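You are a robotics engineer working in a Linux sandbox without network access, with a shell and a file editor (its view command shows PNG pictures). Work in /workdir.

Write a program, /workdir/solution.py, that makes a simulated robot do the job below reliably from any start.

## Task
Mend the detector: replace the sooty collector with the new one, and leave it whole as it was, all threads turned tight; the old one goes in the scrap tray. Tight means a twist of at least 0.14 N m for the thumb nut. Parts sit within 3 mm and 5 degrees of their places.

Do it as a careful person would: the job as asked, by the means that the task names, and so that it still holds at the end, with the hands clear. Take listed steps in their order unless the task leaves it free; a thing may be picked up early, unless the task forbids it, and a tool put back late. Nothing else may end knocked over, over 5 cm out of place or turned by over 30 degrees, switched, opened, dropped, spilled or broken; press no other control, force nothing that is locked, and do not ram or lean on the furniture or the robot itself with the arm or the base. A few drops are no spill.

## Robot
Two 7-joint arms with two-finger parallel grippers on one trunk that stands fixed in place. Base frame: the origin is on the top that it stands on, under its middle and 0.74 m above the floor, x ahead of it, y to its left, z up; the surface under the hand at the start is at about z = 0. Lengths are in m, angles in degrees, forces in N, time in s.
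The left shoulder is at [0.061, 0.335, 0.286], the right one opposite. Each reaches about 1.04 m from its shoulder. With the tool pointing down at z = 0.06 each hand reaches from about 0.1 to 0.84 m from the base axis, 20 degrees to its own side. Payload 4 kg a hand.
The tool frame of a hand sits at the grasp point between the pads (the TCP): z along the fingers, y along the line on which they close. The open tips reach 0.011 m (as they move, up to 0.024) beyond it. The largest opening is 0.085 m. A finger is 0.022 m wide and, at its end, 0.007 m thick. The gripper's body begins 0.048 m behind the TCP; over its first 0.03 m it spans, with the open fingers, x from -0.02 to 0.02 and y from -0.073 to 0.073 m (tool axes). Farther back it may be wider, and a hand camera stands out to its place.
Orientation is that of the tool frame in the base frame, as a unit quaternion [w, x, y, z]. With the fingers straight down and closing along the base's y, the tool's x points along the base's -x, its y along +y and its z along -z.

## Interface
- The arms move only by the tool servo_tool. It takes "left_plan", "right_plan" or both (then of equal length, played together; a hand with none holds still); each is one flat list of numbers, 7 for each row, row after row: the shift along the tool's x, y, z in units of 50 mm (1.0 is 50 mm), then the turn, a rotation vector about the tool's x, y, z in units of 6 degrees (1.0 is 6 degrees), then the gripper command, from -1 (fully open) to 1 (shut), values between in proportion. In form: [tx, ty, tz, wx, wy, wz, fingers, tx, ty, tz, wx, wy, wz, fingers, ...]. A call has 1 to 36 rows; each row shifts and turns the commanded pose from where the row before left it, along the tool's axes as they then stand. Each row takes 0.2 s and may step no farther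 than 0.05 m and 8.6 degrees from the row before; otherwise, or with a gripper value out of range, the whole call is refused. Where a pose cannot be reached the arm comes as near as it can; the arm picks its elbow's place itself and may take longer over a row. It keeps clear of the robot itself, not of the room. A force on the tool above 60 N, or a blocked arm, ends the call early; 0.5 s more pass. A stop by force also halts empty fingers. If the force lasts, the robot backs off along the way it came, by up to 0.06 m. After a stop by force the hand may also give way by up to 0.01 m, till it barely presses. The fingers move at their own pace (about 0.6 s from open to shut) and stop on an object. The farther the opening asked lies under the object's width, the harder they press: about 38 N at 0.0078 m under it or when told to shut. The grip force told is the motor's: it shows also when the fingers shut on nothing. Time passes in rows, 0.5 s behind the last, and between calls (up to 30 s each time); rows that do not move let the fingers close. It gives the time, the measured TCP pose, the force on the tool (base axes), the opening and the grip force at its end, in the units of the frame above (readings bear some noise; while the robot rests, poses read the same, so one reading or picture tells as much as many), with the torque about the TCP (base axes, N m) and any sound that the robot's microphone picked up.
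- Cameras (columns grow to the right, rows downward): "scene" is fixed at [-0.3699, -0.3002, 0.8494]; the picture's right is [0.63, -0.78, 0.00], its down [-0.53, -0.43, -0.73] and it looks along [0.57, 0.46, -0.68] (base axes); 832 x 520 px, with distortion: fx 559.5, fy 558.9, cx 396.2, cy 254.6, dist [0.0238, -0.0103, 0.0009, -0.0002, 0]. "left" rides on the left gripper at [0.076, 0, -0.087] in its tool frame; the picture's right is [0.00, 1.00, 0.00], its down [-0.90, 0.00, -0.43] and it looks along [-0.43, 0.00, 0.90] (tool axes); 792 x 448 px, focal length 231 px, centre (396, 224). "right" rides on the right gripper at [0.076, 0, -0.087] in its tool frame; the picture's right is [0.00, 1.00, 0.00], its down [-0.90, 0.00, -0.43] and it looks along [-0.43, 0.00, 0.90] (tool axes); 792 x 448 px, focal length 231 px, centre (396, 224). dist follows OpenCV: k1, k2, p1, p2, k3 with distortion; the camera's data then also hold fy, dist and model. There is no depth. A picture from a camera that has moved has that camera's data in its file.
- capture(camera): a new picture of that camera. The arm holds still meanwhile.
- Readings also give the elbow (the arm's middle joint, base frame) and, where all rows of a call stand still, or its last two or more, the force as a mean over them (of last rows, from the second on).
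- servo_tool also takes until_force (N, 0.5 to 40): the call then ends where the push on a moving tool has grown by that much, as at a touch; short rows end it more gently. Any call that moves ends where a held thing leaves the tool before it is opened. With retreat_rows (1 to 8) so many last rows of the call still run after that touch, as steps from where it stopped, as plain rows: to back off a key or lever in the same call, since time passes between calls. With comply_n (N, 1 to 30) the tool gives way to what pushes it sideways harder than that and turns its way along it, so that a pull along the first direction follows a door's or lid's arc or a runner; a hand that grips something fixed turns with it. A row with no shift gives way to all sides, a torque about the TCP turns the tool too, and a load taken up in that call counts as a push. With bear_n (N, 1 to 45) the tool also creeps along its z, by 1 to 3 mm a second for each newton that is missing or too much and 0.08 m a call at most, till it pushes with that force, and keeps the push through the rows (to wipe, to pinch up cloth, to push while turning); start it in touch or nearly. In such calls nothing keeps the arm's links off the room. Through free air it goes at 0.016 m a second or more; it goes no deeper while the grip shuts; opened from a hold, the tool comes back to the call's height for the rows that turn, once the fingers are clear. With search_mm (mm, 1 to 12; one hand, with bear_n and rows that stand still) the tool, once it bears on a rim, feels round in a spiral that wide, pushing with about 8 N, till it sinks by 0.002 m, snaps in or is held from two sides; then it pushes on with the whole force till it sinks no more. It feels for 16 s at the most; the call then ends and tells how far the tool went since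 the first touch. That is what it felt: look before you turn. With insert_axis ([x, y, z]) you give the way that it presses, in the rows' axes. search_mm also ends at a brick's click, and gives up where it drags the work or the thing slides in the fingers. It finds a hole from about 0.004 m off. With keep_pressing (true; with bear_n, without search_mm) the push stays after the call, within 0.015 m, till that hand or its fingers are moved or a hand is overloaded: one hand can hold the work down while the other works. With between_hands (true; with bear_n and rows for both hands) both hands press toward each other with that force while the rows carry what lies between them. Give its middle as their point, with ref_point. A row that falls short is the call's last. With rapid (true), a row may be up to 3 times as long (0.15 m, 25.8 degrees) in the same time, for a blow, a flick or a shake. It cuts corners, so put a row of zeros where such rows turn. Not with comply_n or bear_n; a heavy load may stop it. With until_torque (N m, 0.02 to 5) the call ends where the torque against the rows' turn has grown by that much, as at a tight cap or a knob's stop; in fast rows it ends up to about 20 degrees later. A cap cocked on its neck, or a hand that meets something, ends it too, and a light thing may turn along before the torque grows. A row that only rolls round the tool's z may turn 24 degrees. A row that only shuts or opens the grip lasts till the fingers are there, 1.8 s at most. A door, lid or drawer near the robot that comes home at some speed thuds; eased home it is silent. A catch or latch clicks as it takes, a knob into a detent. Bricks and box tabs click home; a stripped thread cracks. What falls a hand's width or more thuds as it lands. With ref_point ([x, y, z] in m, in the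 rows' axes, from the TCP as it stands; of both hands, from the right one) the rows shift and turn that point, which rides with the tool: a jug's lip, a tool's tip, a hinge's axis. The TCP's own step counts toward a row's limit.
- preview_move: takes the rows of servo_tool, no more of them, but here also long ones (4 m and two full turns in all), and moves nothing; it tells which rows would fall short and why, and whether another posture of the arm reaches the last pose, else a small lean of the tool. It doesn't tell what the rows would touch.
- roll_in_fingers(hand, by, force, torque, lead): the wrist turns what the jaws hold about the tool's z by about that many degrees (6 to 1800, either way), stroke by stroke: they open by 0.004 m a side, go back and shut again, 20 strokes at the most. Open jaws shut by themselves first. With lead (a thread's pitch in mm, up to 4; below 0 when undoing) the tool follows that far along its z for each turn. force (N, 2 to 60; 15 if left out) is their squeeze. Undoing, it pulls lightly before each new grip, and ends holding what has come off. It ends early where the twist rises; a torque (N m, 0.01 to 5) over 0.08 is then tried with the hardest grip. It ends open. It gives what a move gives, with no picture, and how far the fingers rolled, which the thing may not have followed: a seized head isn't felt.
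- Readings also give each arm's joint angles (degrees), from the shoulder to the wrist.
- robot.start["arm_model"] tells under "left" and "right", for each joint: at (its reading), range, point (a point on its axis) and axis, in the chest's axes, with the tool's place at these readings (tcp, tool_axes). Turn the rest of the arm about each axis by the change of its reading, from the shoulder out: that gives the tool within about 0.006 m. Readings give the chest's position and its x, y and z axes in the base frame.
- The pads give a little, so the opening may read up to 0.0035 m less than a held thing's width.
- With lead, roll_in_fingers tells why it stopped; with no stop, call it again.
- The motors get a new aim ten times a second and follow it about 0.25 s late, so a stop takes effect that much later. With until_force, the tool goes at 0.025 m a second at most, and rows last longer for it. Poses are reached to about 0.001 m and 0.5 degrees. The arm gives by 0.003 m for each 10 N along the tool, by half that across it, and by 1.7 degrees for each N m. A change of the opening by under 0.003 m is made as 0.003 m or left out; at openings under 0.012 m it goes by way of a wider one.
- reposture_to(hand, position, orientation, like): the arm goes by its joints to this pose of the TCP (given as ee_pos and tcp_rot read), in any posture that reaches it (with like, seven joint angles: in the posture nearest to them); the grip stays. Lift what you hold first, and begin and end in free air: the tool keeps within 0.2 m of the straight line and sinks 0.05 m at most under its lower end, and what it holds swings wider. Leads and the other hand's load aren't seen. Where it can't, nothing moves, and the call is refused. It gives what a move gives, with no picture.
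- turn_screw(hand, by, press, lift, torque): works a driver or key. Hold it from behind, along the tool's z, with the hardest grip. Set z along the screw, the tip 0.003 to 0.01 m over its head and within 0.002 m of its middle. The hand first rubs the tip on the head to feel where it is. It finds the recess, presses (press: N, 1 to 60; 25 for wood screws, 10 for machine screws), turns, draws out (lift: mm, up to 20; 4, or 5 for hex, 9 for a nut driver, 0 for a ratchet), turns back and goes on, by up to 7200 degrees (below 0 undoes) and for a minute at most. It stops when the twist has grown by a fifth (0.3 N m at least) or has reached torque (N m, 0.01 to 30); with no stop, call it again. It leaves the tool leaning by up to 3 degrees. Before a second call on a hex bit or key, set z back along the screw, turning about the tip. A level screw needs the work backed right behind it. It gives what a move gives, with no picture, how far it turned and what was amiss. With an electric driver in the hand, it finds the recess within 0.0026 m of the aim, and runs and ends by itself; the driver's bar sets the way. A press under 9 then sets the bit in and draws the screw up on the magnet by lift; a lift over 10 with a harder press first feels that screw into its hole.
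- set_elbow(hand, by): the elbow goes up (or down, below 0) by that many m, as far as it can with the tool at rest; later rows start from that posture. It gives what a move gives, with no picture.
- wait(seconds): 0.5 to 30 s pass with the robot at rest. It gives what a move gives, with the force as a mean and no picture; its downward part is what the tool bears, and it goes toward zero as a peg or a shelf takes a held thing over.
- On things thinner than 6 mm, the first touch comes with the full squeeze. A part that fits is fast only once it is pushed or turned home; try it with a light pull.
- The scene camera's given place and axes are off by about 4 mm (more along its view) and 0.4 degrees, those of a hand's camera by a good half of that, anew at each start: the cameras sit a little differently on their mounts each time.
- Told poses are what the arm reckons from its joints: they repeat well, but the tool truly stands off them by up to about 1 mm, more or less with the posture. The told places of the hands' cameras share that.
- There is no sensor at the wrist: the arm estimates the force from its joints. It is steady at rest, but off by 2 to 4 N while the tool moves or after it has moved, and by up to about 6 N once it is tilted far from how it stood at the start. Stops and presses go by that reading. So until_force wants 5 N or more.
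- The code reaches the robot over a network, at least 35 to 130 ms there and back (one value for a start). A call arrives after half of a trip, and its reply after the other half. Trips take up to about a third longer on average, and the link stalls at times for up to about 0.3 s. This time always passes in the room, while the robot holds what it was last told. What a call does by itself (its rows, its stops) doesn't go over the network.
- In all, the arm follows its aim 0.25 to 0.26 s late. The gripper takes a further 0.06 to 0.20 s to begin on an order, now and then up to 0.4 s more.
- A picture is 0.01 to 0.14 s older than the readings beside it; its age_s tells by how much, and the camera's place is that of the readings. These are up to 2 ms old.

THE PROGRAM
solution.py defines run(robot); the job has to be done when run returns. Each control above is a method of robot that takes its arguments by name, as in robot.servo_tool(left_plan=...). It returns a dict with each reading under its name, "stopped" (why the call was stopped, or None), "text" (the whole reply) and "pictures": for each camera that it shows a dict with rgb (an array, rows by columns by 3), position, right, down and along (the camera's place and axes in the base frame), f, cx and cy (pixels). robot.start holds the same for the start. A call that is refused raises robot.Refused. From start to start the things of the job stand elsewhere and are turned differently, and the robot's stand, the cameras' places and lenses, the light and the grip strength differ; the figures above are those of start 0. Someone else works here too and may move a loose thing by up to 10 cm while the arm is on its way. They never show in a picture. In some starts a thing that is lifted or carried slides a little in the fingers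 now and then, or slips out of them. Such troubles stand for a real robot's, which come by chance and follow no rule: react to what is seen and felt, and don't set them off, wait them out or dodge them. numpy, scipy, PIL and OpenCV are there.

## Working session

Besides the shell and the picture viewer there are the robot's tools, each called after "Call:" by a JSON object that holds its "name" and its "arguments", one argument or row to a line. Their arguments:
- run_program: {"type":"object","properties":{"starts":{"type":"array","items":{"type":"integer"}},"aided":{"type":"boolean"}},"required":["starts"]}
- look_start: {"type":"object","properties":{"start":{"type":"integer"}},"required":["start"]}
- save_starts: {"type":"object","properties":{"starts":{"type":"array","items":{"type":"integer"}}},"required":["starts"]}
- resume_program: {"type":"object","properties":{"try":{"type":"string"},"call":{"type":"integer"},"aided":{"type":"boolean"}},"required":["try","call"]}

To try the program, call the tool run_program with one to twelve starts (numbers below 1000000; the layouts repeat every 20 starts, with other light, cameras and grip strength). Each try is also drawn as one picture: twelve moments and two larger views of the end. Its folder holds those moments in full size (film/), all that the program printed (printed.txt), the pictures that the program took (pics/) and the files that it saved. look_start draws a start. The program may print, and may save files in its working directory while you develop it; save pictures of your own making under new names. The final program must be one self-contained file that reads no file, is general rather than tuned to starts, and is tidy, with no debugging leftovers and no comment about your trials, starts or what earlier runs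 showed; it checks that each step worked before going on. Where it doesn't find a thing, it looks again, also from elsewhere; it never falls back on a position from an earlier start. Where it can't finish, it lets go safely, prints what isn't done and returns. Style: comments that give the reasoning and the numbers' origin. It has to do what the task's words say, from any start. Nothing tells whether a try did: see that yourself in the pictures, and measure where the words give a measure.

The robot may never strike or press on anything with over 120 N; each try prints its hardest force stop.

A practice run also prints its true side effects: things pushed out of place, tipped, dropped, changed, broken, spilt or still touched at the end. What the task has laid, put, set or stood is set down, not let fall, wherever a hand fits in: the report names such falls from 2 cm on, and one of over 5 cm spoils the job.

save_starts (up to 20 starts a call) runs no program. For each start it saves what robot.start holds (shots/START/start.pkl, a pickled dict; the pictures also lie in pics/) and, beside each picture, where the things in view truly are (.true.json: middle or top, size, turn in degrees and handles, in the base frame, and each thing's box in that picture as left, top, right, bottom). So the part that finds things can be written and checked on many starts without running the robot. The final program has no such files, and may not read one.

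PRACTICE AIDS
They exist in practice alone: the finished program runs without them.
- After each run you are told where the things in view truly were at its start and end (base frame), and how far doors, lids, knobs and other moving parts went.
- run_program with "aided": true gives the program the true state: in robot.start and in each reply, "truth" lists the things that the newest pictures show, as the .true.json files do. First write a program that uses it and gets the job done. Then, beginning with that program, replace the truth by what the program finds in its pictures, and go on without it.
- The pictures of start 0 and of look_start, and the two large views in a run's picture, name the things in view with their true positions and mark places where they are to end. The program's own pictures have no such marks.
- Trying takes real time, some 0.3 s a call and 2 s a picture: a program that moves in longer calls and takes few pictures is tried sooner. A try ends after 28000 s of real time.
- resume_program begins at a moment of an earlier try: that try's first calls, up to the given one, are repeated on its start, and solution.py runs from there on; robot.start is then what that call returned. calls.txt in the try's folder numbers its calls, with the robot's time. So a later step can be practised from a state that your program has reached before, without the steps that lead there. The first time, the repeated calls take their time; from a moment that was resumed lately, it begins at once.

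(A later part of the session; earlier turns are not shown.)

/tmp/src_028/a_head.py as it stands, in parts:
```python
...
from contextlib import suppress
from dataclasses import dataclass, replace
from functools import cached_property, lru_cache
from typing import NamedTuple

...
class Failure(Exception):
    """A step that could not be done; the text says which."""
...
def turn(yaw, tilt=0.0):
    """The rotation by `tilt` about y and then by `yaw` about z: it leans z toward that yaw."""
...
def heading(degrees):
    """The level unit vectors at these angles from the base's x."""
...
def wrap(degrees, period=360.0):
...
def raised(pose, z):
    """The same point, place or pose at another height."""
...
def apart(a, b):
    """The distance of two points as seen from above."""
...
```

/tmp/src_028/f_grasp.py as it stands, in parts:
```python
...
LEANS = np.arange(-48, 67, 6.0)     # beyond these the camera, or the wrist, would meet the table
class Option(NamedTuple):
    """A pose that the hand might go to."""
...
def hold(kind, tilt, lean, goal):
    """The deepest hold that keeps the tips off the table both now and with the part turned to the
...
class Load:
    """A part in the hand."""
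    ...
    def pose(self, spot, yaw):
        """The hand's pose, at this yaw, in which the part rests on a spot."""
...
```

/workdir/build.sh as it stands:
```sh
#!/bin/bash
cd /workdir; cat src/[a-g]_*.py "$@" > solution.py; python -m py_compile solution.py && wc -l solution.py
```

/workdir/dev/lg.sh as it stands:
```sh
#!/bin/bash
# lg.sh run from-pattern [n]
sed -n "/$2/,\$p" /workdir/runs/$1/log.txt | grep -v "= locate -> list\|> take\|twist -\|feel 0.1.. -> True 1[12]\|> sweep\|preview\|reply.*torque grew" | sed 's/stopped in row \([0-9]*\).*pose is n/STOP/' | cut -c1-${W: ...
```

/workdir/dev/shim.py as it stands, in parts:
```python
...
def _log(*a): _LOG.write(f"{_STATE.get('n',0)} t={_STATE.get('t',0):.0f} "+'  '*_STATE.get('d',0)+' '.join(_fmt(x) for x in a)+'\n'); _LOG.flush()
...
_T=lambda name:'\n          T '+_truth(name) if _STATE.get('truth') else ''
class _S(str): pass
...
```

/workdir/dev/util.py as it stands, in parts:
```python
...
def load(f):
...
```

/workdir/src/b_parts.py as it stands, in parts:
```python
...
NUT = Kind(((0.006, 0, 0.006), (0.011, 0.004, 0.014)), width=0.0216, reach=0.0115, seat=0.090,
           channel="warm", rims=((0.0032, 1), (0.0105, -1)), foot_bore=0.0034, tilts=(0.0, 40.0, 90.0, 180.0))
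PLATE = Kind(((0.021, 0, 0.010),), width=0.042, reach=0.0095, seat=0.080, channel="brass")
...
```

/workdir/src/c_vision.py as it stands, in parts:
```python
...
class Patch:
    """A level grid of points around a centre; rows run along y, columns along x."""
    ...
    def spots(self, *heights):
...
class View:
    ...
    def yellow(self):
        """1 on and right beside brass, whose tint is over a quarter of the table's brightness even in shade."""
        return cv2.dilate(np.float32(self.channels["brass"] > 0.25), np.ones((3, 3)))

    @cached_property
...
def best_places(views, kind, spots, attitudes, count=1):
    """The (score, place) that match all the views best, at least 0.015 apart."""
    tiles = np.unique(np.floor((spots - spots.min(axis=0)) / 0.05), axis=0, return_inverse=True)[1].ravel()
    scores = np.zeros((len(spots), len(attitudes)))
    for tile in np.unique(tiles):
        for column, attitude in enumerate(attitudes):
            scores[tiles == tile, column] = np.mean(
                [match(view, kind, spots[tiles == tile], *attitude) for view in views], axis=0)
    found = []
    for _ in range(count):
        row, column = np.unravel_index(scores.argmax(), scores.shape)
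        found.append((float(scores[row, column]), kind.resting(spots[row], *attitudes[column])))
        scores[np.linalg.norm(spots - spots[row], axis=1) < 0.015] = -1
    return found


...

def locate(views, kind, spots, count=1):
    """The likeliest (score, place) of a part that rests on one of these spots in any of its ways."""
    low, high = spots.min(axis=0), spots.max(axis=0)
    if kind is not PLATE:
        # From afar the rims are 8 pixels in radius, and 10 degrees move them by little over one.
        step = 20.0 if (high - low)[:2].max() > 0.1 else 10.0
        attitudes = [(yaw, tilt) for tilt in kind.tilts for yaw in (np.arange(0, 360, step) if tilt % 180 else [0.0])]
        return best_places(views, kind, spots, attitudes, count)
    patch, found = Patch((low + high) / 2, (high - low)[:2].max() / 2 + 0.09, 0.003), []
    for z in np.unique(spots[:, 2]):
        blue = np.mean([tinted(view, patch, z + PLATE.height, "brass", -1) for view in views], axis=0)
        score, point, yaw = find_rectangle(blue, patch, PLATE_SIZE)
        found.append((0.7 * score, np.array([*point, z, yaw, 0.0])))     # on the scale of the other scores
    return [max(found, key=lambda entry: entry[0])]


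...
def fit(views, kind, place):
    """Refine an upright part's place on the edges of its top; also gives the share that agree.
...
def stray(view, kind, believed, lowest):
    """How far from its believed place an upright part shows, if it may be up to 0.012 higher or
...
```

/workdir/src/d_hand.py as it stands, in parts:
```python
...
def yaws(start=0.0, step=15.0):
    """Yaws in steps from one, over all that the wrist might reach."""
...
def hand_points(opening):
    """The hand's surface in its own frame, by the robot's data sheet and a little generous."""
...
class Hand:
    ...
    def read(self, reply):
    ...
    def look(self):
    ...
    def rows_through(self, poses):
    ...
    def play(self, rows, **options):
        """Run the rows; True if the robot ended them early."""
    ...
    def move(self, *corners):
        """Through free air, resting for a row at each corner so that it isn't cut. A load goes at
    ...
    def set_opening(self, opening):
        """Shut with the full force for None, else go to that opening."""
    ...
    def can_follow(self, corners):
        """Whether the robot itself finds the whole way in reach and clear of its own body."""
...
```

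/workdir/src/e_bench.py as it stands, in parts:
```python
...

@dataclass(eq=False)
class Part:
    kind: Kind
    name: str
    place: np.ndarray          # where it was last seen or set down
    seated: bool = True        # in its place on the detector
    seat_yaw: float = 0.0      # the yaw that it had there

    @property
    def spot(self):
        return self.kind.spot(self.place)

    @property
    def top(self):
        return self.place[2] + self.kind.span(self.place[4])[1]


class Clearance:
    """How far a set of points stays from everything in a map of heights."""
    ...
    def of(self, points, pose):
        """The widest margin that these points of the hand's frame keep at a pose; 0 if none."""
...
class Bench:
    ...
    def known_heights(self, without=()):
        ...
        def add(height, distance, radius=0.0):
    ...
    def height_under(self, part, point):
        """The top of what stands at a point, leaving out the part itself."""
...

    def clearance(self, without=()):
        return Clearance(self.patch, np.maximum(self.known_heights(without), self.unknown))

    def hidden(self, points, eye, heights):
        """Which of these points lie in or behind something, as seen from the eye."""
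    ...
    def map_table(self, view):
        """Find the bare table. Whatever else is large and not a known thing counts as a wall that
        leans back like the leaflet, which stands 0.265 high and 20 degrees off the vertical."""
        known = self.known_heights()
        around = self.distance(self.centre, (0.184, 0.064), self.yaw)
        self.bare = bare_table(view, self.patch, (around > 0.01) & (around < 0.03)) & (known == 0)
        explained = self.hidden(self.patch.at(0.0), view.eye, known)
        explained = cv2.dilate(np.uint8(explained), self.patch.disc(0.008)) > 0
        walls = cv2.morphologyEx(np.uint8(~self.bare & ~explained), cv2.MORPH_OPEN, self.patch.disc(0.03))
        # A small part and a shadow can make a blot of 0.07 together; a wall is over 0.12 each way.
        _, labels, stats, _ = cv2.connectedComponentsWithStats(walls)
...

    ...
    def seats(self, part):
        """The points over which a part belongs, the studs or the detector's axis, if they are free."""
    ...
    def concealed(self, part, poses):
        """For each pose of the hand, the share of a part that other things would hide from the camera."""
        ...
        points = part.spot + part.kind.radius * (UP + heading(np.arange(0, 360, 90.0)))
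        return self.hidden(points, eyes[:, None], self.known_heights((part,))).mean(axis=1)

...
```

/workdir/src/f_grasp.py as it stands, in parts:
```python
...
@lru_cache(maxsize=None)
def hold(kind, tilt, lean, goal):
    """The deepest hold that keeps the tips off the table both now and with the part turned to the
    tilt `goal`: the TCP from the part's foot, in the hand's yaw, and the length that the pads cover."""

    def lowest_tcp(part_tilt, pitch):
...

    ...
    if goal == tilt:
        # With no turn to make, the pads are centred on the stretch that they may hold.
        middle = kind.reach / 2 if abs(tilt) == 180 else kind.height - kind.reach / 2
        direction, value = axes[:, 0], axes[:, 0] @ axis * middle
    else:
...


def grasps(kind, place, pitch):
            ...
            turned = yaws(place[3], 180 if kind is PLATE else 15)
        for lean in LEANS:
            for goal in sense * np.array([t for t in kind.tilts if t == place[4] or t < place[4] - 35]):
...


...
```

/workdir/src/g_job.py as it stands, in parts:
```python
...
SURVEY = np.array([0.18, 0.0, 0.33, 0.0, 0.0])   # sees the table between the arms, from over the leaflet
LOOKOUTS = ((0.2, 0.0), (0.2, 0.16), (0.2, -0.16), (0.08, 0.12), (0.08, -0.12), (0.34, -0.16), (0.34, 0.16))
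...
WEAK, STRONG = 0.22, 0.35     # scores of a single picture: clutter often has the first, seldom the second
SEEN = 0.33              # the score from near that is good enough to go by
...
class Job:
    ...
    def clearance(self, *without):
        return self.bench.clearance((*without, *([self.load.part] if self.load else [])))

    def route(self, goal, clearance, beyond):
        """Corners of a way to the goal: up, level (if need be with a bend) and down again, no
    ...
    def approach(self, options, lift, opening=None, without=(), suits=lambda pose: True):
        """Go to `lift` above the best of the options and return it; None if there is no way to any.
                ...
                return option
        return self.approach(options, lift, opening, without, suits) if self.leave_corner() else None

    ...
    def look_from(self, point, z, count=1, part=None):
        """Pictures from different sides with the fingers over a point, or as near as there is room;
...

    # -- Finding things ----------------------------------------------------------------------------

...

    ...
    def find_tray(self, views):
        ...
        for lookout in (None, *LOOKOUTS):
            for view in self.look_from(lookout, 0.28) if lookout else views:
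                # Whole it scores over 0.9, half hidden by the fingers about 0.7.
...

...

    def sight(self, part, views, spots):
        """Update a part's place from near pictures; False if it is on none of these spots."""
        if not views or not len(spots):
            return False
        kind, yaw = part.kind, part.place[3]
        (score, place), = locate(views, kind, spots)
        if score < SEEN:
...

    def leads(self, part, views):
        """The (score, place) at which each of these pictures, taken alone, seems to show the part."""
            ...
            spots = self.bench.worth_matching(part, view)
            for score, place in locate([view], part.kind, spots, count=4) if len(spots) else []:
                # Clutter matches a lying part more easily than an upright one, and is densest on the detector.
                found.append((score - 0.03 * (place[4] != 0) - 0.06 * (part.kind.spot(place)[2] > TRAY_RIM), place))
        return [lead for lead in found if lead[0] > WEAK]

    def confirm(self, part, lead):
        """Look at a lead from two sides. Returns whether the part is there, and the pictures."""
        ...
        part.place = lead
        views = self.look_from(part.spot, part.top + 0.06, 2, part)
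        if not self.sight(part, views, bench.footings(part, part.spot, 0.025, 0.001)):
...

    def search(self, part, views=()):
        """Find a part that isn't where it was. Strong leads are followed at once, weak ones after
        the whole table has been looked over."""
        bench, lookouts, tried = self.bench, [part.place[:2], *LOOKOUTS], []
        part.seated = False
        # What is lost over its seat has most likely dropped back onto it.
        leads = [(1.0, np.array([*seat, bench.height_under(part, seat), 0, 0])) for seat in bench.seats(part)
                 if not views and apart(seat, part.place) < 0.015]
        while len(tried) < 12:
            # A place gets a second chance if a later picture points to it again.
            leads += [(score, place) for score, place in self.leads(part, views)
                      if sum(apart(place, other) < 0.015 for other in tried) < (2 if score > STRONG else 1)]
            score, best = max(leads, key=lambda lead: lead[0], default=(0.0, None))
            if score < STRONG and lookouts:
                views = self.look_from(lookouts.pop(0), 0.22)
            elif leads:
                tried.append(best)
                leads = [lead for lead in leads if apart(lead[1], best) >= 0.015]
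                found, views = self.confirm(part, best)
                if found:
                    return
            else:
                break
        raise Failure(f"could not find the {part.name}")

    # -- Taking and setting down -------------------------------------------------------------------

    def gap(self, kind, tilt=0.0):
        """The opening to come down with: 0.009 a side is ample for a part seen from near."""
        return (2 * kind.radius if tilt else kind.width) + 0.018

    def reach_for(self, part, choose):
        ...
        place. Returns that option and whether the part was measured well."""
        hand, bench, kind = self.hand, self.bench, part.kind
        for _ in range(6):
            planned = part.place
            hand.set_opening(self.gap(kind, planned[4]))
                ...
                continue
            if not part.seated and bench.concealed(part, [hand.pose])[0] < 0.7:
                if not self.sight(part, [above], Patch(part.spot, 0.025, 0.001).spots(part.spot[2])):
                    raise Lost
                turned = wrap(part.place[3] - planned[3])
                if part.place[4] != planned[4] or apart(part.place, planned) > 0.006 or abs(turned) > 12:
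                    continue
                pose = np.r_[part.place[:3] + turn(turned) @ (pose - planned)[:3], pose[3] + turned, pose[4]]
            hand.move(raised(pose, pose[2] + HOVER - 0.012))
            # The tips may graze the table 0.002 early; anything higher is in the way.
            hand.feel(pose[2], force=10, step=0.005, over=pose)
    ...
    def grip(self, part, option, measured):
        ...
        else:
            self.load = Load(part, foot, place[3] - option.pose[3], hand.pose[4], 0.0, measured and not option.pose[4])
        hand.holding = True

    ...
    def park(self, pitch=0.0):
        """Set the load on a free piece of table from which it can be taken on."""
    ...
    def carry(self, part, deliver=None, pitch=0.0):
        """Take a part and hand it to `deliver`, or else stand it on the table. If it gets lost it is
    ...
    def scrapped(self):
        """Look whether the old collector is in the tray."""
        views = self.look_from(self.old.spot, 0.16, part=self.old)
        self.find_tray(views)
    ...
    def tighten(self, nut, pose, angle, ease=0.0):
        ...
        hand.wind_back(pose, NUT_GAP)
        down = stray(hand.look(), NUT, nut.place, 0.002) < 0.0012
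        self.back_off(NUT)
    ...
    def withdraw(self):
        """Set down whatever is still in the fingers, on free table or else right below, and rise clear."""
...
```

View /tmp/a.png

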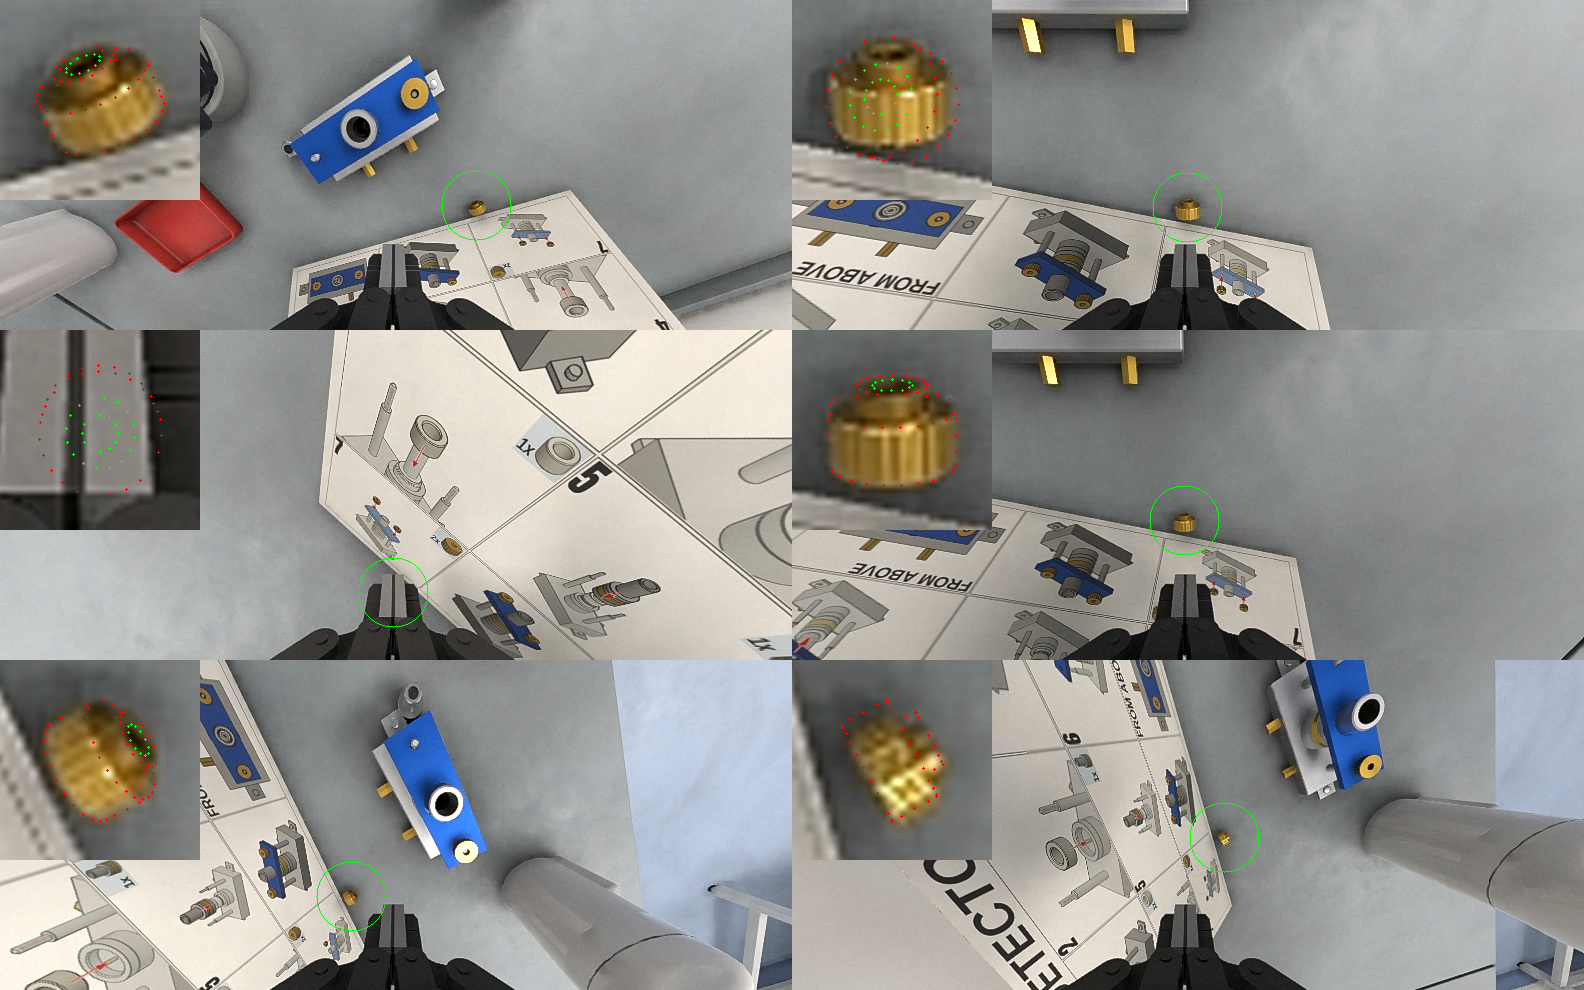

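```bash
cd /workdir && W=170 dev/lg.sh 029_start1 '^616 ' 24 | grep -v "= fit\|= locate"; echo ...; W=170 dev/lg.sh 029_start1 'STEP checking' 24| grep -v "= fit\|= locate"; echo ...; W=170 dev/lg.sh 029_start4 'STEP screwing on the second' 70| grep -v "= fit\|= locate\|twist"
```

```text
616 t=916     = sight -> False second thumb nut [0.1458 -0.0681 0.0000 30.1 0.0] 
          T thumb[0.195, -0.083, 0.007]y-10.0t0 thumb[0.038, 0.085, 0.097]y-105.0t0 
616 t=916     ! reach_for Lost 
616 t=916   ! take Lost 
616 t=916   > search second thumb nut
616 t=916     = leads -> () 
618 t=920     = approach -> O(0.0 [0.1458 -0.0681 0.2200 -90.0 0.0] t0) 
620 t=921     = leads -> ((0.567 [0.1952 -0.0825 0.0000 0.0 0.0]) (0.229 [-0.0331 -0.1220 0.0040 20.0 40.0])) 
620 t=921     > confirm second thumb nut [0.1952 -0.0825 0.0000 0.0 0.0]
622 t=927       = approach -> O(0.0 [0.1952 -0.0825 0.0740 -90.0 0.0] t0) 
626 t=932       = approach -> O(0.0 [0.1952 -0.0825 0.0740 0.0 0.0] t0) 
628 t=933       = sight -> True second thumb nut [0.1946 -0.0830 -0.0000 0.0 0.0] 
          T thumb[0.195, -0.083, 0.007]y-10.0t0 thumb[0.038, 0.085, 0.097]y-105.0t0 
628 t=933     < confirm -> (True (V V)) 
630 t=938     = approach -> O(0.0 [0.1946 -0.0830 0.0265 0.0 0.0] t0) 
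632 t=939     = sight -> True second thumb nut [0.1949 -0.0830 -0.0000 0.0 0.0] 
          T thumb[0.195, -0.083, 0.007]y-10.0t0 thumb[0.038, 0.085, 0.097]y-105.0t0 
634 t=944     = feel 0.026 -> False 26.100 
...
761 t=1161 STEP checking the scrap tray
          T new c[0.038, 0.135, 0.07]y-141.0t0 detec[0.038, 0.135, 0.083]y-91.0t0 clamp[0.039, 0.134, 0.085]y-90.0t0 thumb[0.038, 0.185, 0.097]y61.0t0 thumb[0.038, 0.085,
761 t=1161 > scrapped
762 t=1161   = approach -> None 
764 t=1166   = approach -> O(0.0 [0.2000 0.0000 0.2800 -60.0 0.0] t0) 
766 t=1168   = find_tray -> None ([0.0210 -0.1590] 88.000) 
766 t=1168   = sight -> False sooty collector [0.0169 -0.1618 0.0040 60.3 0.0] 
          T sooty[0.017, -0.162, 0.026]y-30.0t0 
766 t=1168   > search sooty collector
766 t=1168     = leads -> () 
768 t=1172     = approach -> O(0.0 [0.0169 -0.1618 0.2200 -60.0 0.0] t0) 
770 t=1173     = leads -> ((0.584 [0.0176 -0.1629 0.0040 0.0 0.0])) 
770 t=1173     > confirm sooty collector [0.0176 -0.1629 0.0040 0.0 0.0]
772 t=1178       = approach -> O(0.8 [0.0176 -0.1629 0.1080 -90.0 -15.0] t0) 
786 t=1184       = approach -> O(1.2 [0.0176 -0.1629 0.1680 -180.0 0.0] t0) 
788 t=1185       = sight -> True sooty collector [0.0166 -0.1618 0.0040 0.0 0.0] 
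          T sooty[0.017, -0.162, 0.026]y-30.0t0 
788 t=1185     < confirm -> (True (V V)) 
788 t=1185 < scrapped -> True 
788 t=1185 > withdraw
790 t=1192   = feel 0.250 -> False 250.100 
...
436 t=740 STEP screwing on the second nut
          T new c[0.138, 0.135, 0.07]y-115.0t0 detec[0.138, 0.136, 0.083]y-90.0t0 clamp[0.139, 0.136, 0.085]y-90.0t1 thumb[0.243, 0.221, 0.007]y-75.0t0 thumb[0.138, 0.085
436 t=740 > carry second thumb nut f
439 t=745     = approach -> O(0.0 [0.2417 0.2200 0.0265 -30.2 0.0] t0) 
441 t=746     = sight -> True second thumb nut [0.2425 0.2211 -0.0000 -30.2 0.0] 
          T thumb[0.243, 0.221, 0.007]y-75.0t0 thumb[0.138, 0.085, 0.097]y-34.0t0 
443 t=751     = feel 0.026 -> False 26.800 
445 t=752     = reach_for -> (O(0.0 [0.2425 0.2211 0.0265 -30.2 0.0] t0) True) second thumb nut [0.2425 0.2210 0.0002 -30.2 0.0] 
447 t=754     = grip -> None 21.100 [-0.0001 0.0000 0.0269] -0.021 0.000 True 
448 t=756     = feel 0.044 -> False 43.000 
449 t=756   < sweep -> ([0.1382 0.1862 0.1165 27.8 0.0] 188.000) 
449 t=756   > fit_on [0.1382 0.1862 0.0960] ((0 27.832))
451 t=760     = approach -> O(0.0 [0.1381 0.1861 0.1299 27.8 -0.0] t0) 
453 t=761     stray mm 0.351 K0.0216 0.011
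453 t=761     = load_stray 0.011 -> 0.000 [0.1387 0.1858 0.1189 28.0 -0.2] 
          T thumb[0.139, 0.185, 0.126]y-17.0t0 thumb[0.138, 0.085, 0.097]y-34.0t0 
456 t=765     = feel 0.118 7.000 -> True 122.900 
458 t=766     stray mm 1.146 K0.0216 0
458 t=766     = load_stray 0 -> 0.001 [0.1388 0.1855 0.0960 27.7 -0.0] 
          T thumb[0.138, 0.185, 0.103]y-17.0t0 thumb[0.138, 0.085, 0.097]y-34.0t0 
458 t=766   < fit_on -> True 
458 t=766   > tighten second thumb nut [0.1382 0.1862 0.1165 27.8 0.0] 188.000 0.000
524 t=900     stray mm 1.546 K0.0216 0.002
526 t=902   < tighten -> False 
526 t=902   > search second thumb nut
526 t=902     = leads -> () 
526 t=902     > confirm second thumb nut [0.1382 0.1862 0.0990 0.0 0.0]
528 t=904       = approach -> O(0.0 [0.1382 0.1862 0.1730 30.0 0.0] t0) 
532 t=909       = approach -> O(0.0 [0.1382 0.1862 0.1730 -60.0 0.0] t0) 
534 t=910       = sight -> True second thumb nut [0.1376 0.1859 0.0900 0.0 0.0] 
          T thumb[0.138, 0.185, 0.097]y-85.0t0 thumb[0.138, 0.085, 0.097]y-34.0t0 
534 t=910     < confirm -> (True (V V)) 
534 t=910     > unscrew second thumb nut
535 t=910       < sweep -> ([0.1382 0.1862 0.1165 32.1 0.0] 188.000) 
538 t=918       = approach -> O(0.0 [0.1382 0.1862 0.1165 -155.9 0.0] t0) 
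542 t=922       = feel 0.116 -> False 116.400 
542 t=922       = reach_for -> (O(0.0 [0.1382 0.1862 0.1165 -155.9 0.0] t0) False) second thumb nut [0.1382 0.1862 0.0900 89.8 0.0] 
554 t=948       = feel 0.124 -> False 119.300 
599 t=1036       = feel 0.129 -> False 127.700 
600 t=1038     = feel 0.144 -> False 144.800 
601 t=1038   < sweep -> ([0.1382 0.1862 0.1165 41.5 0.0] 188.000) 
601 t=1038   > fit_on [0.1382 0.1862 0.0960] ((0 41.476))
601 t=1038   < fit_on -> False 
601 t=1038   > park 0.000
603 t=1043     = approach -> O(0.5 [0.2420 0.2040 0.0265 -30.0 0.0] t0) 
604 t=1045     = feel 0.011 -> True 26.700 
```

```bash
cd /workdir && python - <<'E'
def sub(f,a,b):
    s=open(f).read(); assert s.count(a)==1,(f,a,s.count(a)); open(f,'w').write(s.replace(a,b))
def cut(f,a,b,new):
    s=open(f).read(); i=s.index(a); j=s.index(b,i); open(f,'w').write(s[:i]+new+s[j:])
V='src/c_vision.py'; G='src/g_job.py'; B='src/e_bench.py'; F='src/f_grasp.py'
sub(V,'''        """1 on and right beside brass, whose tint is over a quarter of the table's brightness even in shade."""
        return cv2.dilate(np.float32(self.channels["brass"] > 0.25), np.ones((3, 3)))
''','''        """1 on and right beside brass. Even in shade, its green tops its blue by a fifth of the table's grey."""
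        return cv2.dilate(np.float32(self.rgb[..., 1] - self.rgb[..., 2] > 0.2), np.ones((3, 3)))
''')
sub(B,'''        return self.hidden(points, eyes[:, None], self.known_heights((part,))).mean(axis=1)''',
'''        return self.hidden(points, eyes[:, None], self.heights((part,))).mean(axis=1)''')
sub(B,'''    def clearance(self, without=()):
        return Clearance(self.patch, np.maximum(self.known_heights(without), self.unknown))
''','''    def heights(self, without=()):
        return np.maximum(self.known_heights(without), self.unknown)
''')
sub(B,'''view.eye,
                             np.maximum(self.known_heights((part,)), self.unknown))''','''view.eye, self.heights((part,)))''')
sub(G,'''        return self.bench.clearance((*without, *([self.load.part] if self.load else [])))''',
'''        return Clearance(self.bench.patch, self.bench.heights((*without, self.load and self.load.part)))''')
cut(G,'        return self.approach(options, lift, opening, without, suits) if','    # -- Finding things','''        return self.approach(options, lift, opening, without, suits) if ranked and self.leave_corner() else None

    def leave_corner(self):
        """Get out into the open: over the middle of the table or, if the hand can't rise where it is,
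        back to where it came from. True if it moved; it does so only once between two goals."""
        hand, back, self.came_from = self.hand, self.came_from, None
        if back is None:
            return False
        goals = [raised(back, hand.pose[2])]
        if hand.can_follow([raised(hand.pose, SURVEY[2])]):
            goals = [np.array([*LOOKOUTS[0], 0.2, hand.pose[3] + turned, 0.0]) for turned in (0, -45, 45)]
        for goal in goals:
            corners = self.route(goal, self.clearance(), [])
            if corners:
                hand.move(*corners[:-1])
                return True
        return False

    def look_at(self, point, distance, count=1, part=None):
        """Pictures of a point from different sides, with the TCP at this distance or as near as there
        is room; if they are to show a part, from sides on which nothing is in the way."""
        poses, costs = [], []
        for farther, pitch, yaw in product((0, 0.03, 0.06, 0.1), (0, -15, 15, -30, 30), yaws(0, 30)):
            # The point is kept 0.025 to the camera's side of the fingers, so that they don't hide it.
            poses.append(np.r_[point - turn(yaw, 180 + pitch) @ (0.025, 0, distance + farther), yaw, pitch])
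            costs.append(20 * farther + abs(pitch) / 20)
        costs += 6 * self.bench.concealed(part, poses) if part else []
        options, views = [Option(*entry) for entry in zip(costs, poses)], []
        while len(views) < count and self.approach(options, 0.0):
            options = [option for option in options if abs(wrap(option.pose[3] - self.hand.pose[3])) > 80]
            views.append(self.hand.look())
        return views

''')
sub(G,'''        costs += 6 * self.bench.concealed(part, poses) if part else []
''','''        costs = np.add(costs, 6 * self.bench.concealed(part, poses) if part else 0)
''')
sub('src/a_head.py','from typing import','from itertools import product\nfrom typing import')
sub(G,'self.look_from(lookout, 0.28)','self.look_at(np.r_[lookout, 0], 0.28)')
sub(G,'self.look_from(part.spot, part.top + 0.06, 2, part)','self.look_at(part.spot, part.top - part.spot[2] + 0.06, 2, part)')
sub(G,'self.look_from(self.old.spot, 0.16, part=self.old)','self.look_at(self.old.spot, 0.16, part=self.old)')
cut(G,'    def sight(self','    def leads(','''    def sight(self, part, views, spots, any_way=True):
        """Update a part's place from near pictures, and with `any_way` also how it lies. False if it
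        is on none of these spots."""
        if not views or not len(spots):
            return False
        kind, (yaw, tilt) = part.kind, part.place[3:]
        (score, place), = locate(views, kind, spots, kind.tilts if any_way else [tilt])
        if score < SEEN:
            return False
        if place[4] % 180 == 0:
            place[3] = yaw + wrap(place[3] - yaw, 180) * (kind is PLATE)
        if place[4] == 0:
            fitted, agree = fit(views[-1:], kind, place)
            place = fitted if agree > 0.3 else place
        part.place = place
        return True

''')
sub(V,'''def locate(views, kind, spots, count=1):
    """The likeliest (score, place) of a part that rests on one of these spots in any of its ways."""''',
'''def locate(views, kind, spots, tilts, count=1):
    """The likeliest (score, place) of a part that rests on one of these spots at one of these tilts."""''')
sub(V,'for tilt in kind.tilts for yaw','for tilt in tilts for yaw')
sub(G,'locate([view], part.kind, spots, count=4)','locate([view], part.kind, spots, part.kind.tilts, count=4)')
sub(G,'''        return [lead for lead in found if lead[0] > WEAK]
''','''        return found
''')
cut(G,'    def search(self','    # -- Taking and setting down','''    def search(self, part, views=()):
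        """Find a part that isn't where it was. Strong leads are followed at once, weak ones after
        the whole table has been looked over."""
        bench, lookouts = self.bench, [part.place[:2], *LOOKOUTS]
        part.seated = False
        # What is lost over its seat has most likely dropped back onto it.
        leads = [(0.5, np.array([*seat, bench.height_under(part, seat), 0, 0])) for seat in bench.seats(part)
                 if not views and apart(seat, part.place) < 0.015]

        def worth(lead):
            """A place loses credit each time that it is tried, till the part has been gripped."""
            return lead[0] - 0.12 * sum(apart(lead[1], place) < 0.015 for place in part.tried)

        for _ in range(len(lookouts) + 12):
            leads = sorted((lead for lead in leads + self.leads(part, views) if worth(lead) > WEAK), key=worth)
            if lookouts and not (leads and worth(leads[-1]) > STRONG):
                views = self.look_at(np.r_[lookouts.pop(0), 0], 0.22)
            elif leads:
                best = leads[-1][1]
                part.tried.append(best)
                leads = [lead for lead in leads if apart(lead[1], best) >= 0.015]
                found, views = self.confirm(part, best)
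                if found:
                    return
            else:
                break
        raise Failure(f"could not find the {part.name}")

''')
sub(B,'''    seat_yaw: float = 0.0      # the yaw that it had there
''','''    seat_yaw: float = 0.0      # the yaw that it had there
    tried: list = field(default_factory=list)      # where it has been sought since it was last held
''')
sub('src/a_head.py','import dataclass, replace','import dataclass, field, replace')
sub(G,'''        part.seated = False

    def set_down''','''        part.seated, part.tried = False, []

    def set_down''')
sub(G,'''        hand, bench, kind = self.hand, self.bench, part.kind
        for _ in range(6):
''','''        hand, bench, kind, doubt = self.hand, self.bench, part.kind, True
        for _ in range(6):
''')
sub(G,'''Patch(part.spot, 0.025, 0.001).spots(part.spot[2])):
                    raise Lost
                turned = wrap(part.place[3] - planned[3])
                if part.place[4] != planned[4] or apart(part.place, planned) > 0.006 or abs(turned) > 12:
                    continue
''','''Patch(part.spot, 0.025, 0.001).spots(part.spot[2]), doubt):
                    raise Lost
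                if part.place[4] != planned[4]:
                    # One picture may mistake how it lies; two from different sides settle it.
                    doubt = not self.confirm(part, part.place)[0]
                    continue
                turned = wrap(part.place[3] - planned[3])
                if apart(part.place, planned) > 0.006 or abs(turned) > 12:
                    continue
''')
sub(G,'down = stray(hand.look(), NUT, nut.place, 0.002) < 0.0012','down = stray(hand.look(), NUT, nut.place, 0.002) < 0.0022      # off its thread it would stray by 0.004')
# off-centre holds
sub(F,'''def hold(kind, tilt, lean, goal):
    """The deepest hold that keeps the tips off the table both now and with the part turned to the
    tilt `goal`: the TCP from the part's foot, in the hand's yaw, and the length that the pads cover."""
''','''def hold(kind, tilt, lean, goal, aside=0.0):
    """The deepest hold that keeps the tips off the table both now and with the part turned to the
    tilt `goal`: the TCP from the part's foot, in the hand's yaw, and the length that the pads cover."""
''')
sub(F,'''        # With no turn to make, the pads are centred on the stretch that they may hold.
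''','''        # With no turn to make, the pads are centred on the stretch that they may hold, or set `aside`.
''')
sub(F,'axes[:, 0] @ axis * middle','axes[:, 0] @ axis * middle + aside')
cut(F,'        for lean in LEANS:','@dataclass\nclass Load','''        # A part that lies against something can be drawn out with the edges of the pads.
        ways = [(sense * lower, 0.0) for lower in kind.tilts if lower < place[4] - 35]
        ways += [(tilt, aside) for aside in (0.0, -0.007, 0.007)]
        for lean, (goal, aside) in product(LEANS, ways):
            put = lean + goal - tilt
            if LEANS[0] <= put <= LEANS[-1]:
                tcp, covered = hold(kind, tilt, lean, goal, aside)
                if tilt:
                    # Each further turn or move costs 10; a short hold is a weak one.
                    cost = 10 * (goal != 0) + 10 * (goal == tilt) + max(abs(lean), abs(put)) / 30
                    cost += 0.02 / max(covered, 0.001)
                else:
                    cost = abs(lean - pitch) / 10 + 3 * (lean != pitch)
                options += [Option(cost + 8 * (aside != 0) + 0.7 * (abs(wrap(yaw - place[3])) > 1),
                                   np.r_[place[:3] + turn(yaw) @ tcp, yaw, lean], goal)
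                            for yaw in turned if covered > 0.0045]
    return options


''')
sub(G,'''            self.load = Load(part, foot, place[3] - option.pose[3], hand.pose[4], 0.0, measured and not option.pose[4])
''','''            squarely = not option.pose[4] and abs(foot[0]) < 0.004
            self.load = Load(part, foot, place[3] - option.pose[3], hand.pose[4], 0.0, measured and squarely)
''')
E
grep -n "look_from\|\.clearance(\|locate(" src/*.py dev/leadset.py dev/mock.py; ./build.sh dev/shim.py
```

```text
src/c_vision.py:215:def locate(views, kind, spots, tilts, count=1):
src/g_job.py:65:        near, way = self.clearance(*without), self.clearance()
src/g_job.py:94:            corners = self.route(goal, self.clearance(), [])
src/g_job.py:202:        (score, place), = locate(views, kind, spots, kind.tilts if any_way else [tilt])
src/g_job.py:218:            for score, place in locate([view], part.kind, spots, part.kind.tilts, count=4) if len(spots) else []:
src/g_job.py:375:        gap, clearance = self.gap(kind, load.tilt), self.clearance()
src/g_job.py:418:        clearance, points = self.clearance(), hand_points(self.gap(SOOTY))
src/g_job.py:517:        clearance = self.clearance(*[p for p in self.bench.parts if p.seated])
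1686 solution.py
```

```bash
cd /workdir && python - <<'E'
def sub(f,a,b):
    s=open(f).read(); assert s.count(a)==1,(f,a,s.count(a)); open(f,'w').write(s.replace(a,b))
V='src/c_vision.py'; G='src/g_job.py'
sub(G,'''    def sight(self, part, views, spots, any_way=True):
        """Update a part's place from near pictures, and with `any_way` also how it lies. False if it
        is on none of these spots."""''','''    def sight(self, part, views, spots):
        """Update a part's place from near pictures; False if it is on none of these spots."""''')
sub(G,'''        kind, (yaw, tilt) = part.kind, part.place[3:]
        (score, place), = locate(views, kind, spots, kind.tilts if any_way else [tilt])''','''        kind, yaw = part.kind, part.place[3]
        (score, place), = locate(views, kind, spots)''')
sub(V,'''def locate(views, kind, spots, tilts, count=1):
    """The likeliest (score, place) of a part that rests on one of these spots at one of these tilts."""''','''def locate(views, kind, spots, count=1):
    """The likeliest (score, place) of a part that rests on one of these spots in any of its ways."""''')
sub(V,'for tilt in tilts for yaw','for tilt in kind.tilts for yaw')
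sub(G,'spots, part.kind.tilts, count=4)','spots, count=4)')
sub(G,'''            if not part.seated and bench.concealed(part, [hand.pose])[0] < 0.7:
                if not self.sight(part, [above], Patch(part.spot, 0.025, 0.001).spots(part.spot[2]), doubt):
                    raise Lost
                if part.place[4] != planned[4]:
                    # One picture may mistake how it lies; two from different sides settle it.
                    doubt = not self.confirm(part, part.place)[0]
                    continue
                turned = wrap(part.place[3] - planned[3])
''','''            if not (part.seated or settled) and bench.concealed(part, [hand.pose])[0] < 0.7:
                if not self.sight(part, [above], Patch(part.spot, 0.025, 0.001).spots(part.spot[2])):
                    raise Lost
                turned = wrap(part.place[3] - planned[3])
                if part.place[4] != planned[4] or abs(turned) > 45:
                    # One picture may mistake how it lies; two from different sides settle it.
                    settled = self.confirm(part, part.place)[0]
                    continue
''')
sub(G,'hand, bench, kind, doubt = self.hand, self.bench, part.kind, True','hand, bench, kind, settled = self.hand, self.bench, part.kind, False')
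E
cat > dev/drop.py <<'E'


# ---- drop test ----
_RNG=np.random.default_rng(int(_time.time()*1000)%100000)
def _drop_test(job,part,count):
    left=[count]
    def deliver():
        if job.load.tilt or (not job.load.exact and left[0]<count): return False
        _log('RECOVERED',part,_S(_T(part.name)))
        if not left[0]:
            job.park(); return True
        left[0]-=1; hand=job.hand
        for _ in range(20):
            a=heading(_RNG.uniform(0,360)); p=np.r_[job.bench.centre,0]+a*_RNG.uniform(0.04,0.10)
            if p[0]<0.06 and job.side=='right' or p[0]>0.08 and job.side=='left': continue
            if job.approach([Option(0,job.load.pose(raised(p,0.115),y)) for y in yaws(0,30)],0.0) and job.clearance().of(hand_points(0.05),hand.pose+np.r_[a*0.04,0,0])>=0.004: break
        hand.holding=False; hand.fingers=1-2*(hand.opening+0.006)/0.085
        hand.play(hand.rows_through([hand.pose+np.r_[a*0.02*k,0,0] for k in (1,2)]))
        hand.set_opening(None); _log('DROPPED',part,hand.pose)
        raise Lost
    try: job.carry(part,deliver)
    except Failure as e:
        _log('DROPFAIL',str(e),_S(_T(part.name))); print('DROPFAIL',part.name,e); job.withdraw()
        if part in job.bench.parts and 'find' in str(e): job.bench.parts.remove(part)
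def _drop_steps(self):
    L=[('survey',self.survey)]
    for name,count in _PLAN:
        get=lambda name=name:self.nuts[int(name[-1])] if name.startswith('nut') else getattr(self,name)
        if count:
            L+=[(f'drop {name}',lambda get=get:_drop_test(self,get(),1) if get() in self.bench.parts else None)]*count
        else: L.append((f'off {name}',lambda get=get:self.carry(get())))
    return L
_steps=_drop_steps
E
cat > /tmp/plan.py <<'E'
_PLAN=[('nut0',5),('new',3)]
E
./build.sh dev/shim.py dev/drop.py /tmp/plan.py
```

```text
1719 solution.py
```

Call:
{"name": "run_program", "arguments": {
  "starts": [0,8,12,15],
  "aided": true
}}

```text
start 0: the program ran to its end; ended at 904 s after 516 calls; force stops 0; side effects: none; picture: runs/030_start0/film.png
truly, at the start (base frame, m): new collector middle [0.115, 0.047, 0.022], turned -99.0 degrees; detector chimney middle [0.138, 0.135, 0.083], turned -90.0 degrees; clamp plate middle [0.138, 0.135, 0.085], turned -90.0 degrees; thumb nut middle [0.138, 0.185, 0.097], turned -90.0 degrees; thumb nut middle [0.138, 0.085, 0.097], turned -90.0 degrees; scrap tray top [0.118, -0.165, 0.004], turned -90.0 degrees; leaflet middle [0.392, 0.1, 0.133], turned -102.0 degrees; scrap tray middle [0.118, -0.165, 0.013], turned -90.0 degrees
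truly, at the end (base frame, m): new collector middle [0.189, 0.137, 0.022], turned 89.0 degrees; detector chimney middle [0.138, 0.135, 0.083], turned -90.0 degrees; clamp plate middle [0.138, 0.135, 0.085], turned -90.0 degrees; thumb nut middle [0.138, 0.185, 0.097], turned -90.0 degrees; thumb nut middle [0.313, 0.23, 0.011], turned -120.0 degrees; sooty collector middle [0.138, 0.135, 0.07], turned -90.0 degrees; scrap tray top [0.118, -0.165, 0.004], turned -90.0 degrees; leaflet middle [0.392, 0.1, 0.133], turned -102.0 degrees; scrap tray middle [0.118, -0.165, 0.013], turned -90.0 degrees
DROPFAIL first thumb nut found no clear way to the first thumb nut
DROPFAIL first thumb nut found no clear way to the first thumb nut
DROPFAIL first thumb nut found no clear way to the first thumb nut
DROPFAIL first thumb nut found no clear way to the first thumb nut
DROPFAIL first thumb nut found no clear way to the first thumb nut
DROPFAIL new collector found no clear way to the new collector
The collector is replaced, both nuts are tight and the old collector is in the tray.

start 8: the program ran to its end; ended at 629 s after 341 calls; force stops 0; side effects: none; picture: runs/030_start8/film.png
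truly, at the start (base frame, m): new collector middle [0.231, 0.239, 0.022], turned 154.0 degrees; detector chimney middle [0.138, 0.135, 0.083], turned -90.0 degrees; clamp plate middle [0.138, 0.135, 0.085], turned -90.0 degrees; thumb nut middle [0.138, 0.185, 0.097], turned -90.0 degrees; thumb nut middle [0.138, 0.085, 0.097], turned -90.0 degrees; scrap tray top [0.118, -0.165, 0.004], turned -90.0 degrees; leaflet middle [0.442, 0.056, 0.133], turned -105.0 degrees
truly, at the end (base frame, m): new collector middle [0.257, 0.172, 0.022], turned 152.0 degrees; detector chimney middle [0.138, 0.135, 0.083], turned -90.0 degrees; clamp plate middle [0.138, 0.135, 0.085], turned -90.0 degrees; thumb nut middle [0.138, 0.185, 0.097], turned -90.0 degrees; thumb nut middle [0.13, -0.195, 0.015], turned 3.0 degrees; sooty collector middle [0.138, 0.135, 0.07], turned -90.0 degrees; scrap tray top [0.118, -0.165, 0.004], turned -90.0 degrees; leaflet middle [0.442, 0.056, 0.133], turned -105.0 degrees; scrap tray middle [0.118, -0.165, 0.013], turned -90.0 degrees
DROPFAIL first thumb nut found no clear way to the first thumb nut
DROPFAIL first thumb nut found no clear way to the first thumb nut
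DROPFAIL first thumb nut found no clear way to the first thumb nut
DROPFAIL first thumb nut found no clear way to the first thumb nut
DROPFAIL first thumb nut found no clear way to the first thumb nut
The collector is replaced, both nuts are tight and the old collector is in the tray.

start 12: the program ran to its end; ended at 497 s after 340 calls; force stops 0; side effects: none; picture: runs/030_start12/film.png
truly, at the start (base frame, m): new collector middle [0.066, 0.241, 0.022], turned -53.0 degrees; detector chimney middle [0.138, 0.135, 0.083], turned -90.0 degrees; clamp plate middle [0.138, 0.135, 0.085], turned -90.0 degrees; thumb nut middle [0.138, 0.185, 0.097], turned -90.0 degrees; thumb nut middle [0.138, 0.085, 0.097], turned -90.0 degrees; scrap tray top [0.174, -0.056, 0.004], turned 145.0 degrees; leaflet middle [0.464, 0.118, 0.133], turned -101.0 degrees; scrap tray middle [0.174, -0.056, 0.013], turned 145.0 degrees
truly, at the end (base frame, m): new collector middle [0.134, 0.285, 0.011], turned -117.0 degrees; detector chimney middle [0.138, 0.135, 0.083], turned -90.0 degrees; clamp plate middle [0.138, 0.135, 0.085], turned -90.0 degrees; thumb nut middle [0.138, 0.185, 0.097], turned -90.0 degrees; scrap tray top [0.176, -0.058, 0.004], turned 147.0 degrees; scrap tray middle [0.176, -0.058, 0.013], turned 147.0 degrees; leaflet middle [0.464, 0.118, 0.133], turned -101.0 degrees
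DROPFAIL first thumb nut found no clear way to the first thumb nut
DROPFAIL first thumb nut found no clear way to the first thumb nut
DROPFAIL first thumb nut found no clear way to the first thumb nut
DROPFAIL first thumb nut found no clear way to the first thumb nut
DROPFAIL new collector found no clear way to the new collector
DROPFAIL new collector found no clear way to the new collector
DROPFAIL new collector found no clear way to the new collector
The collector is replaced, both nuts are tight and the old collector is in the tray.

start 15: the program ran to its end; ended at 713 s after 447 calls; force stops 0; side effects: none; picture: runs/030_start15/film.png
truly, at the start (base frame, m): new collector middle [0.162, 0.089, 0.022], turned 103.0 degrees; detector chimney middle [0.038, 0.135, 0.083], turned -90.0 degrees; clamp plate middle [0.038, 0.135, 0.085], turned -90.0 degrees; thumb nut middle [0.038, 0.185, 0.097], turned -90.0 degrees; thumb nut middle [0.038, 0.085, 0.097], turned -90.0 degrees; scrap tray top [0.018, -0.165, 0.004], turned -90.0 degrees; leaflet middle [0.346, 0.171, 0.133], turned -107.0 degrees
truly, at the end (base frame, m): new collector middle [0.226, 0.19, 0.011], turned 128.0 degrees; detector chimney middle [0.038, 0.135, 0.083], turned -90.0 degrees; clamp plate middle [0.037, 0.136, 0.085], turned -90.0 degrees; thumb nut middle [0.038, 0.185, 0.097], turned -90.0 degrees; thumb nut middle [0.24, -0.475, 0.006], turned 12.0 degrees; scrap tray top [0.018, -0.165, 0.004], turned -90.0 degrees; leaflet middle [0.346, 0.171, 0.133], turned -107.0 degrees; scrap tray middle [0.018, -0.165, 0.013], turned -90.0 degrees
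DROPFAIL first thumb nut could not find the first thumb nut
DROPFAIL new collector found no clear way to the new collector
DROPFAIL new collector found no clear way to the new collector
The collector is replaced, both nuts are tight and the old collector is in the tray.
```

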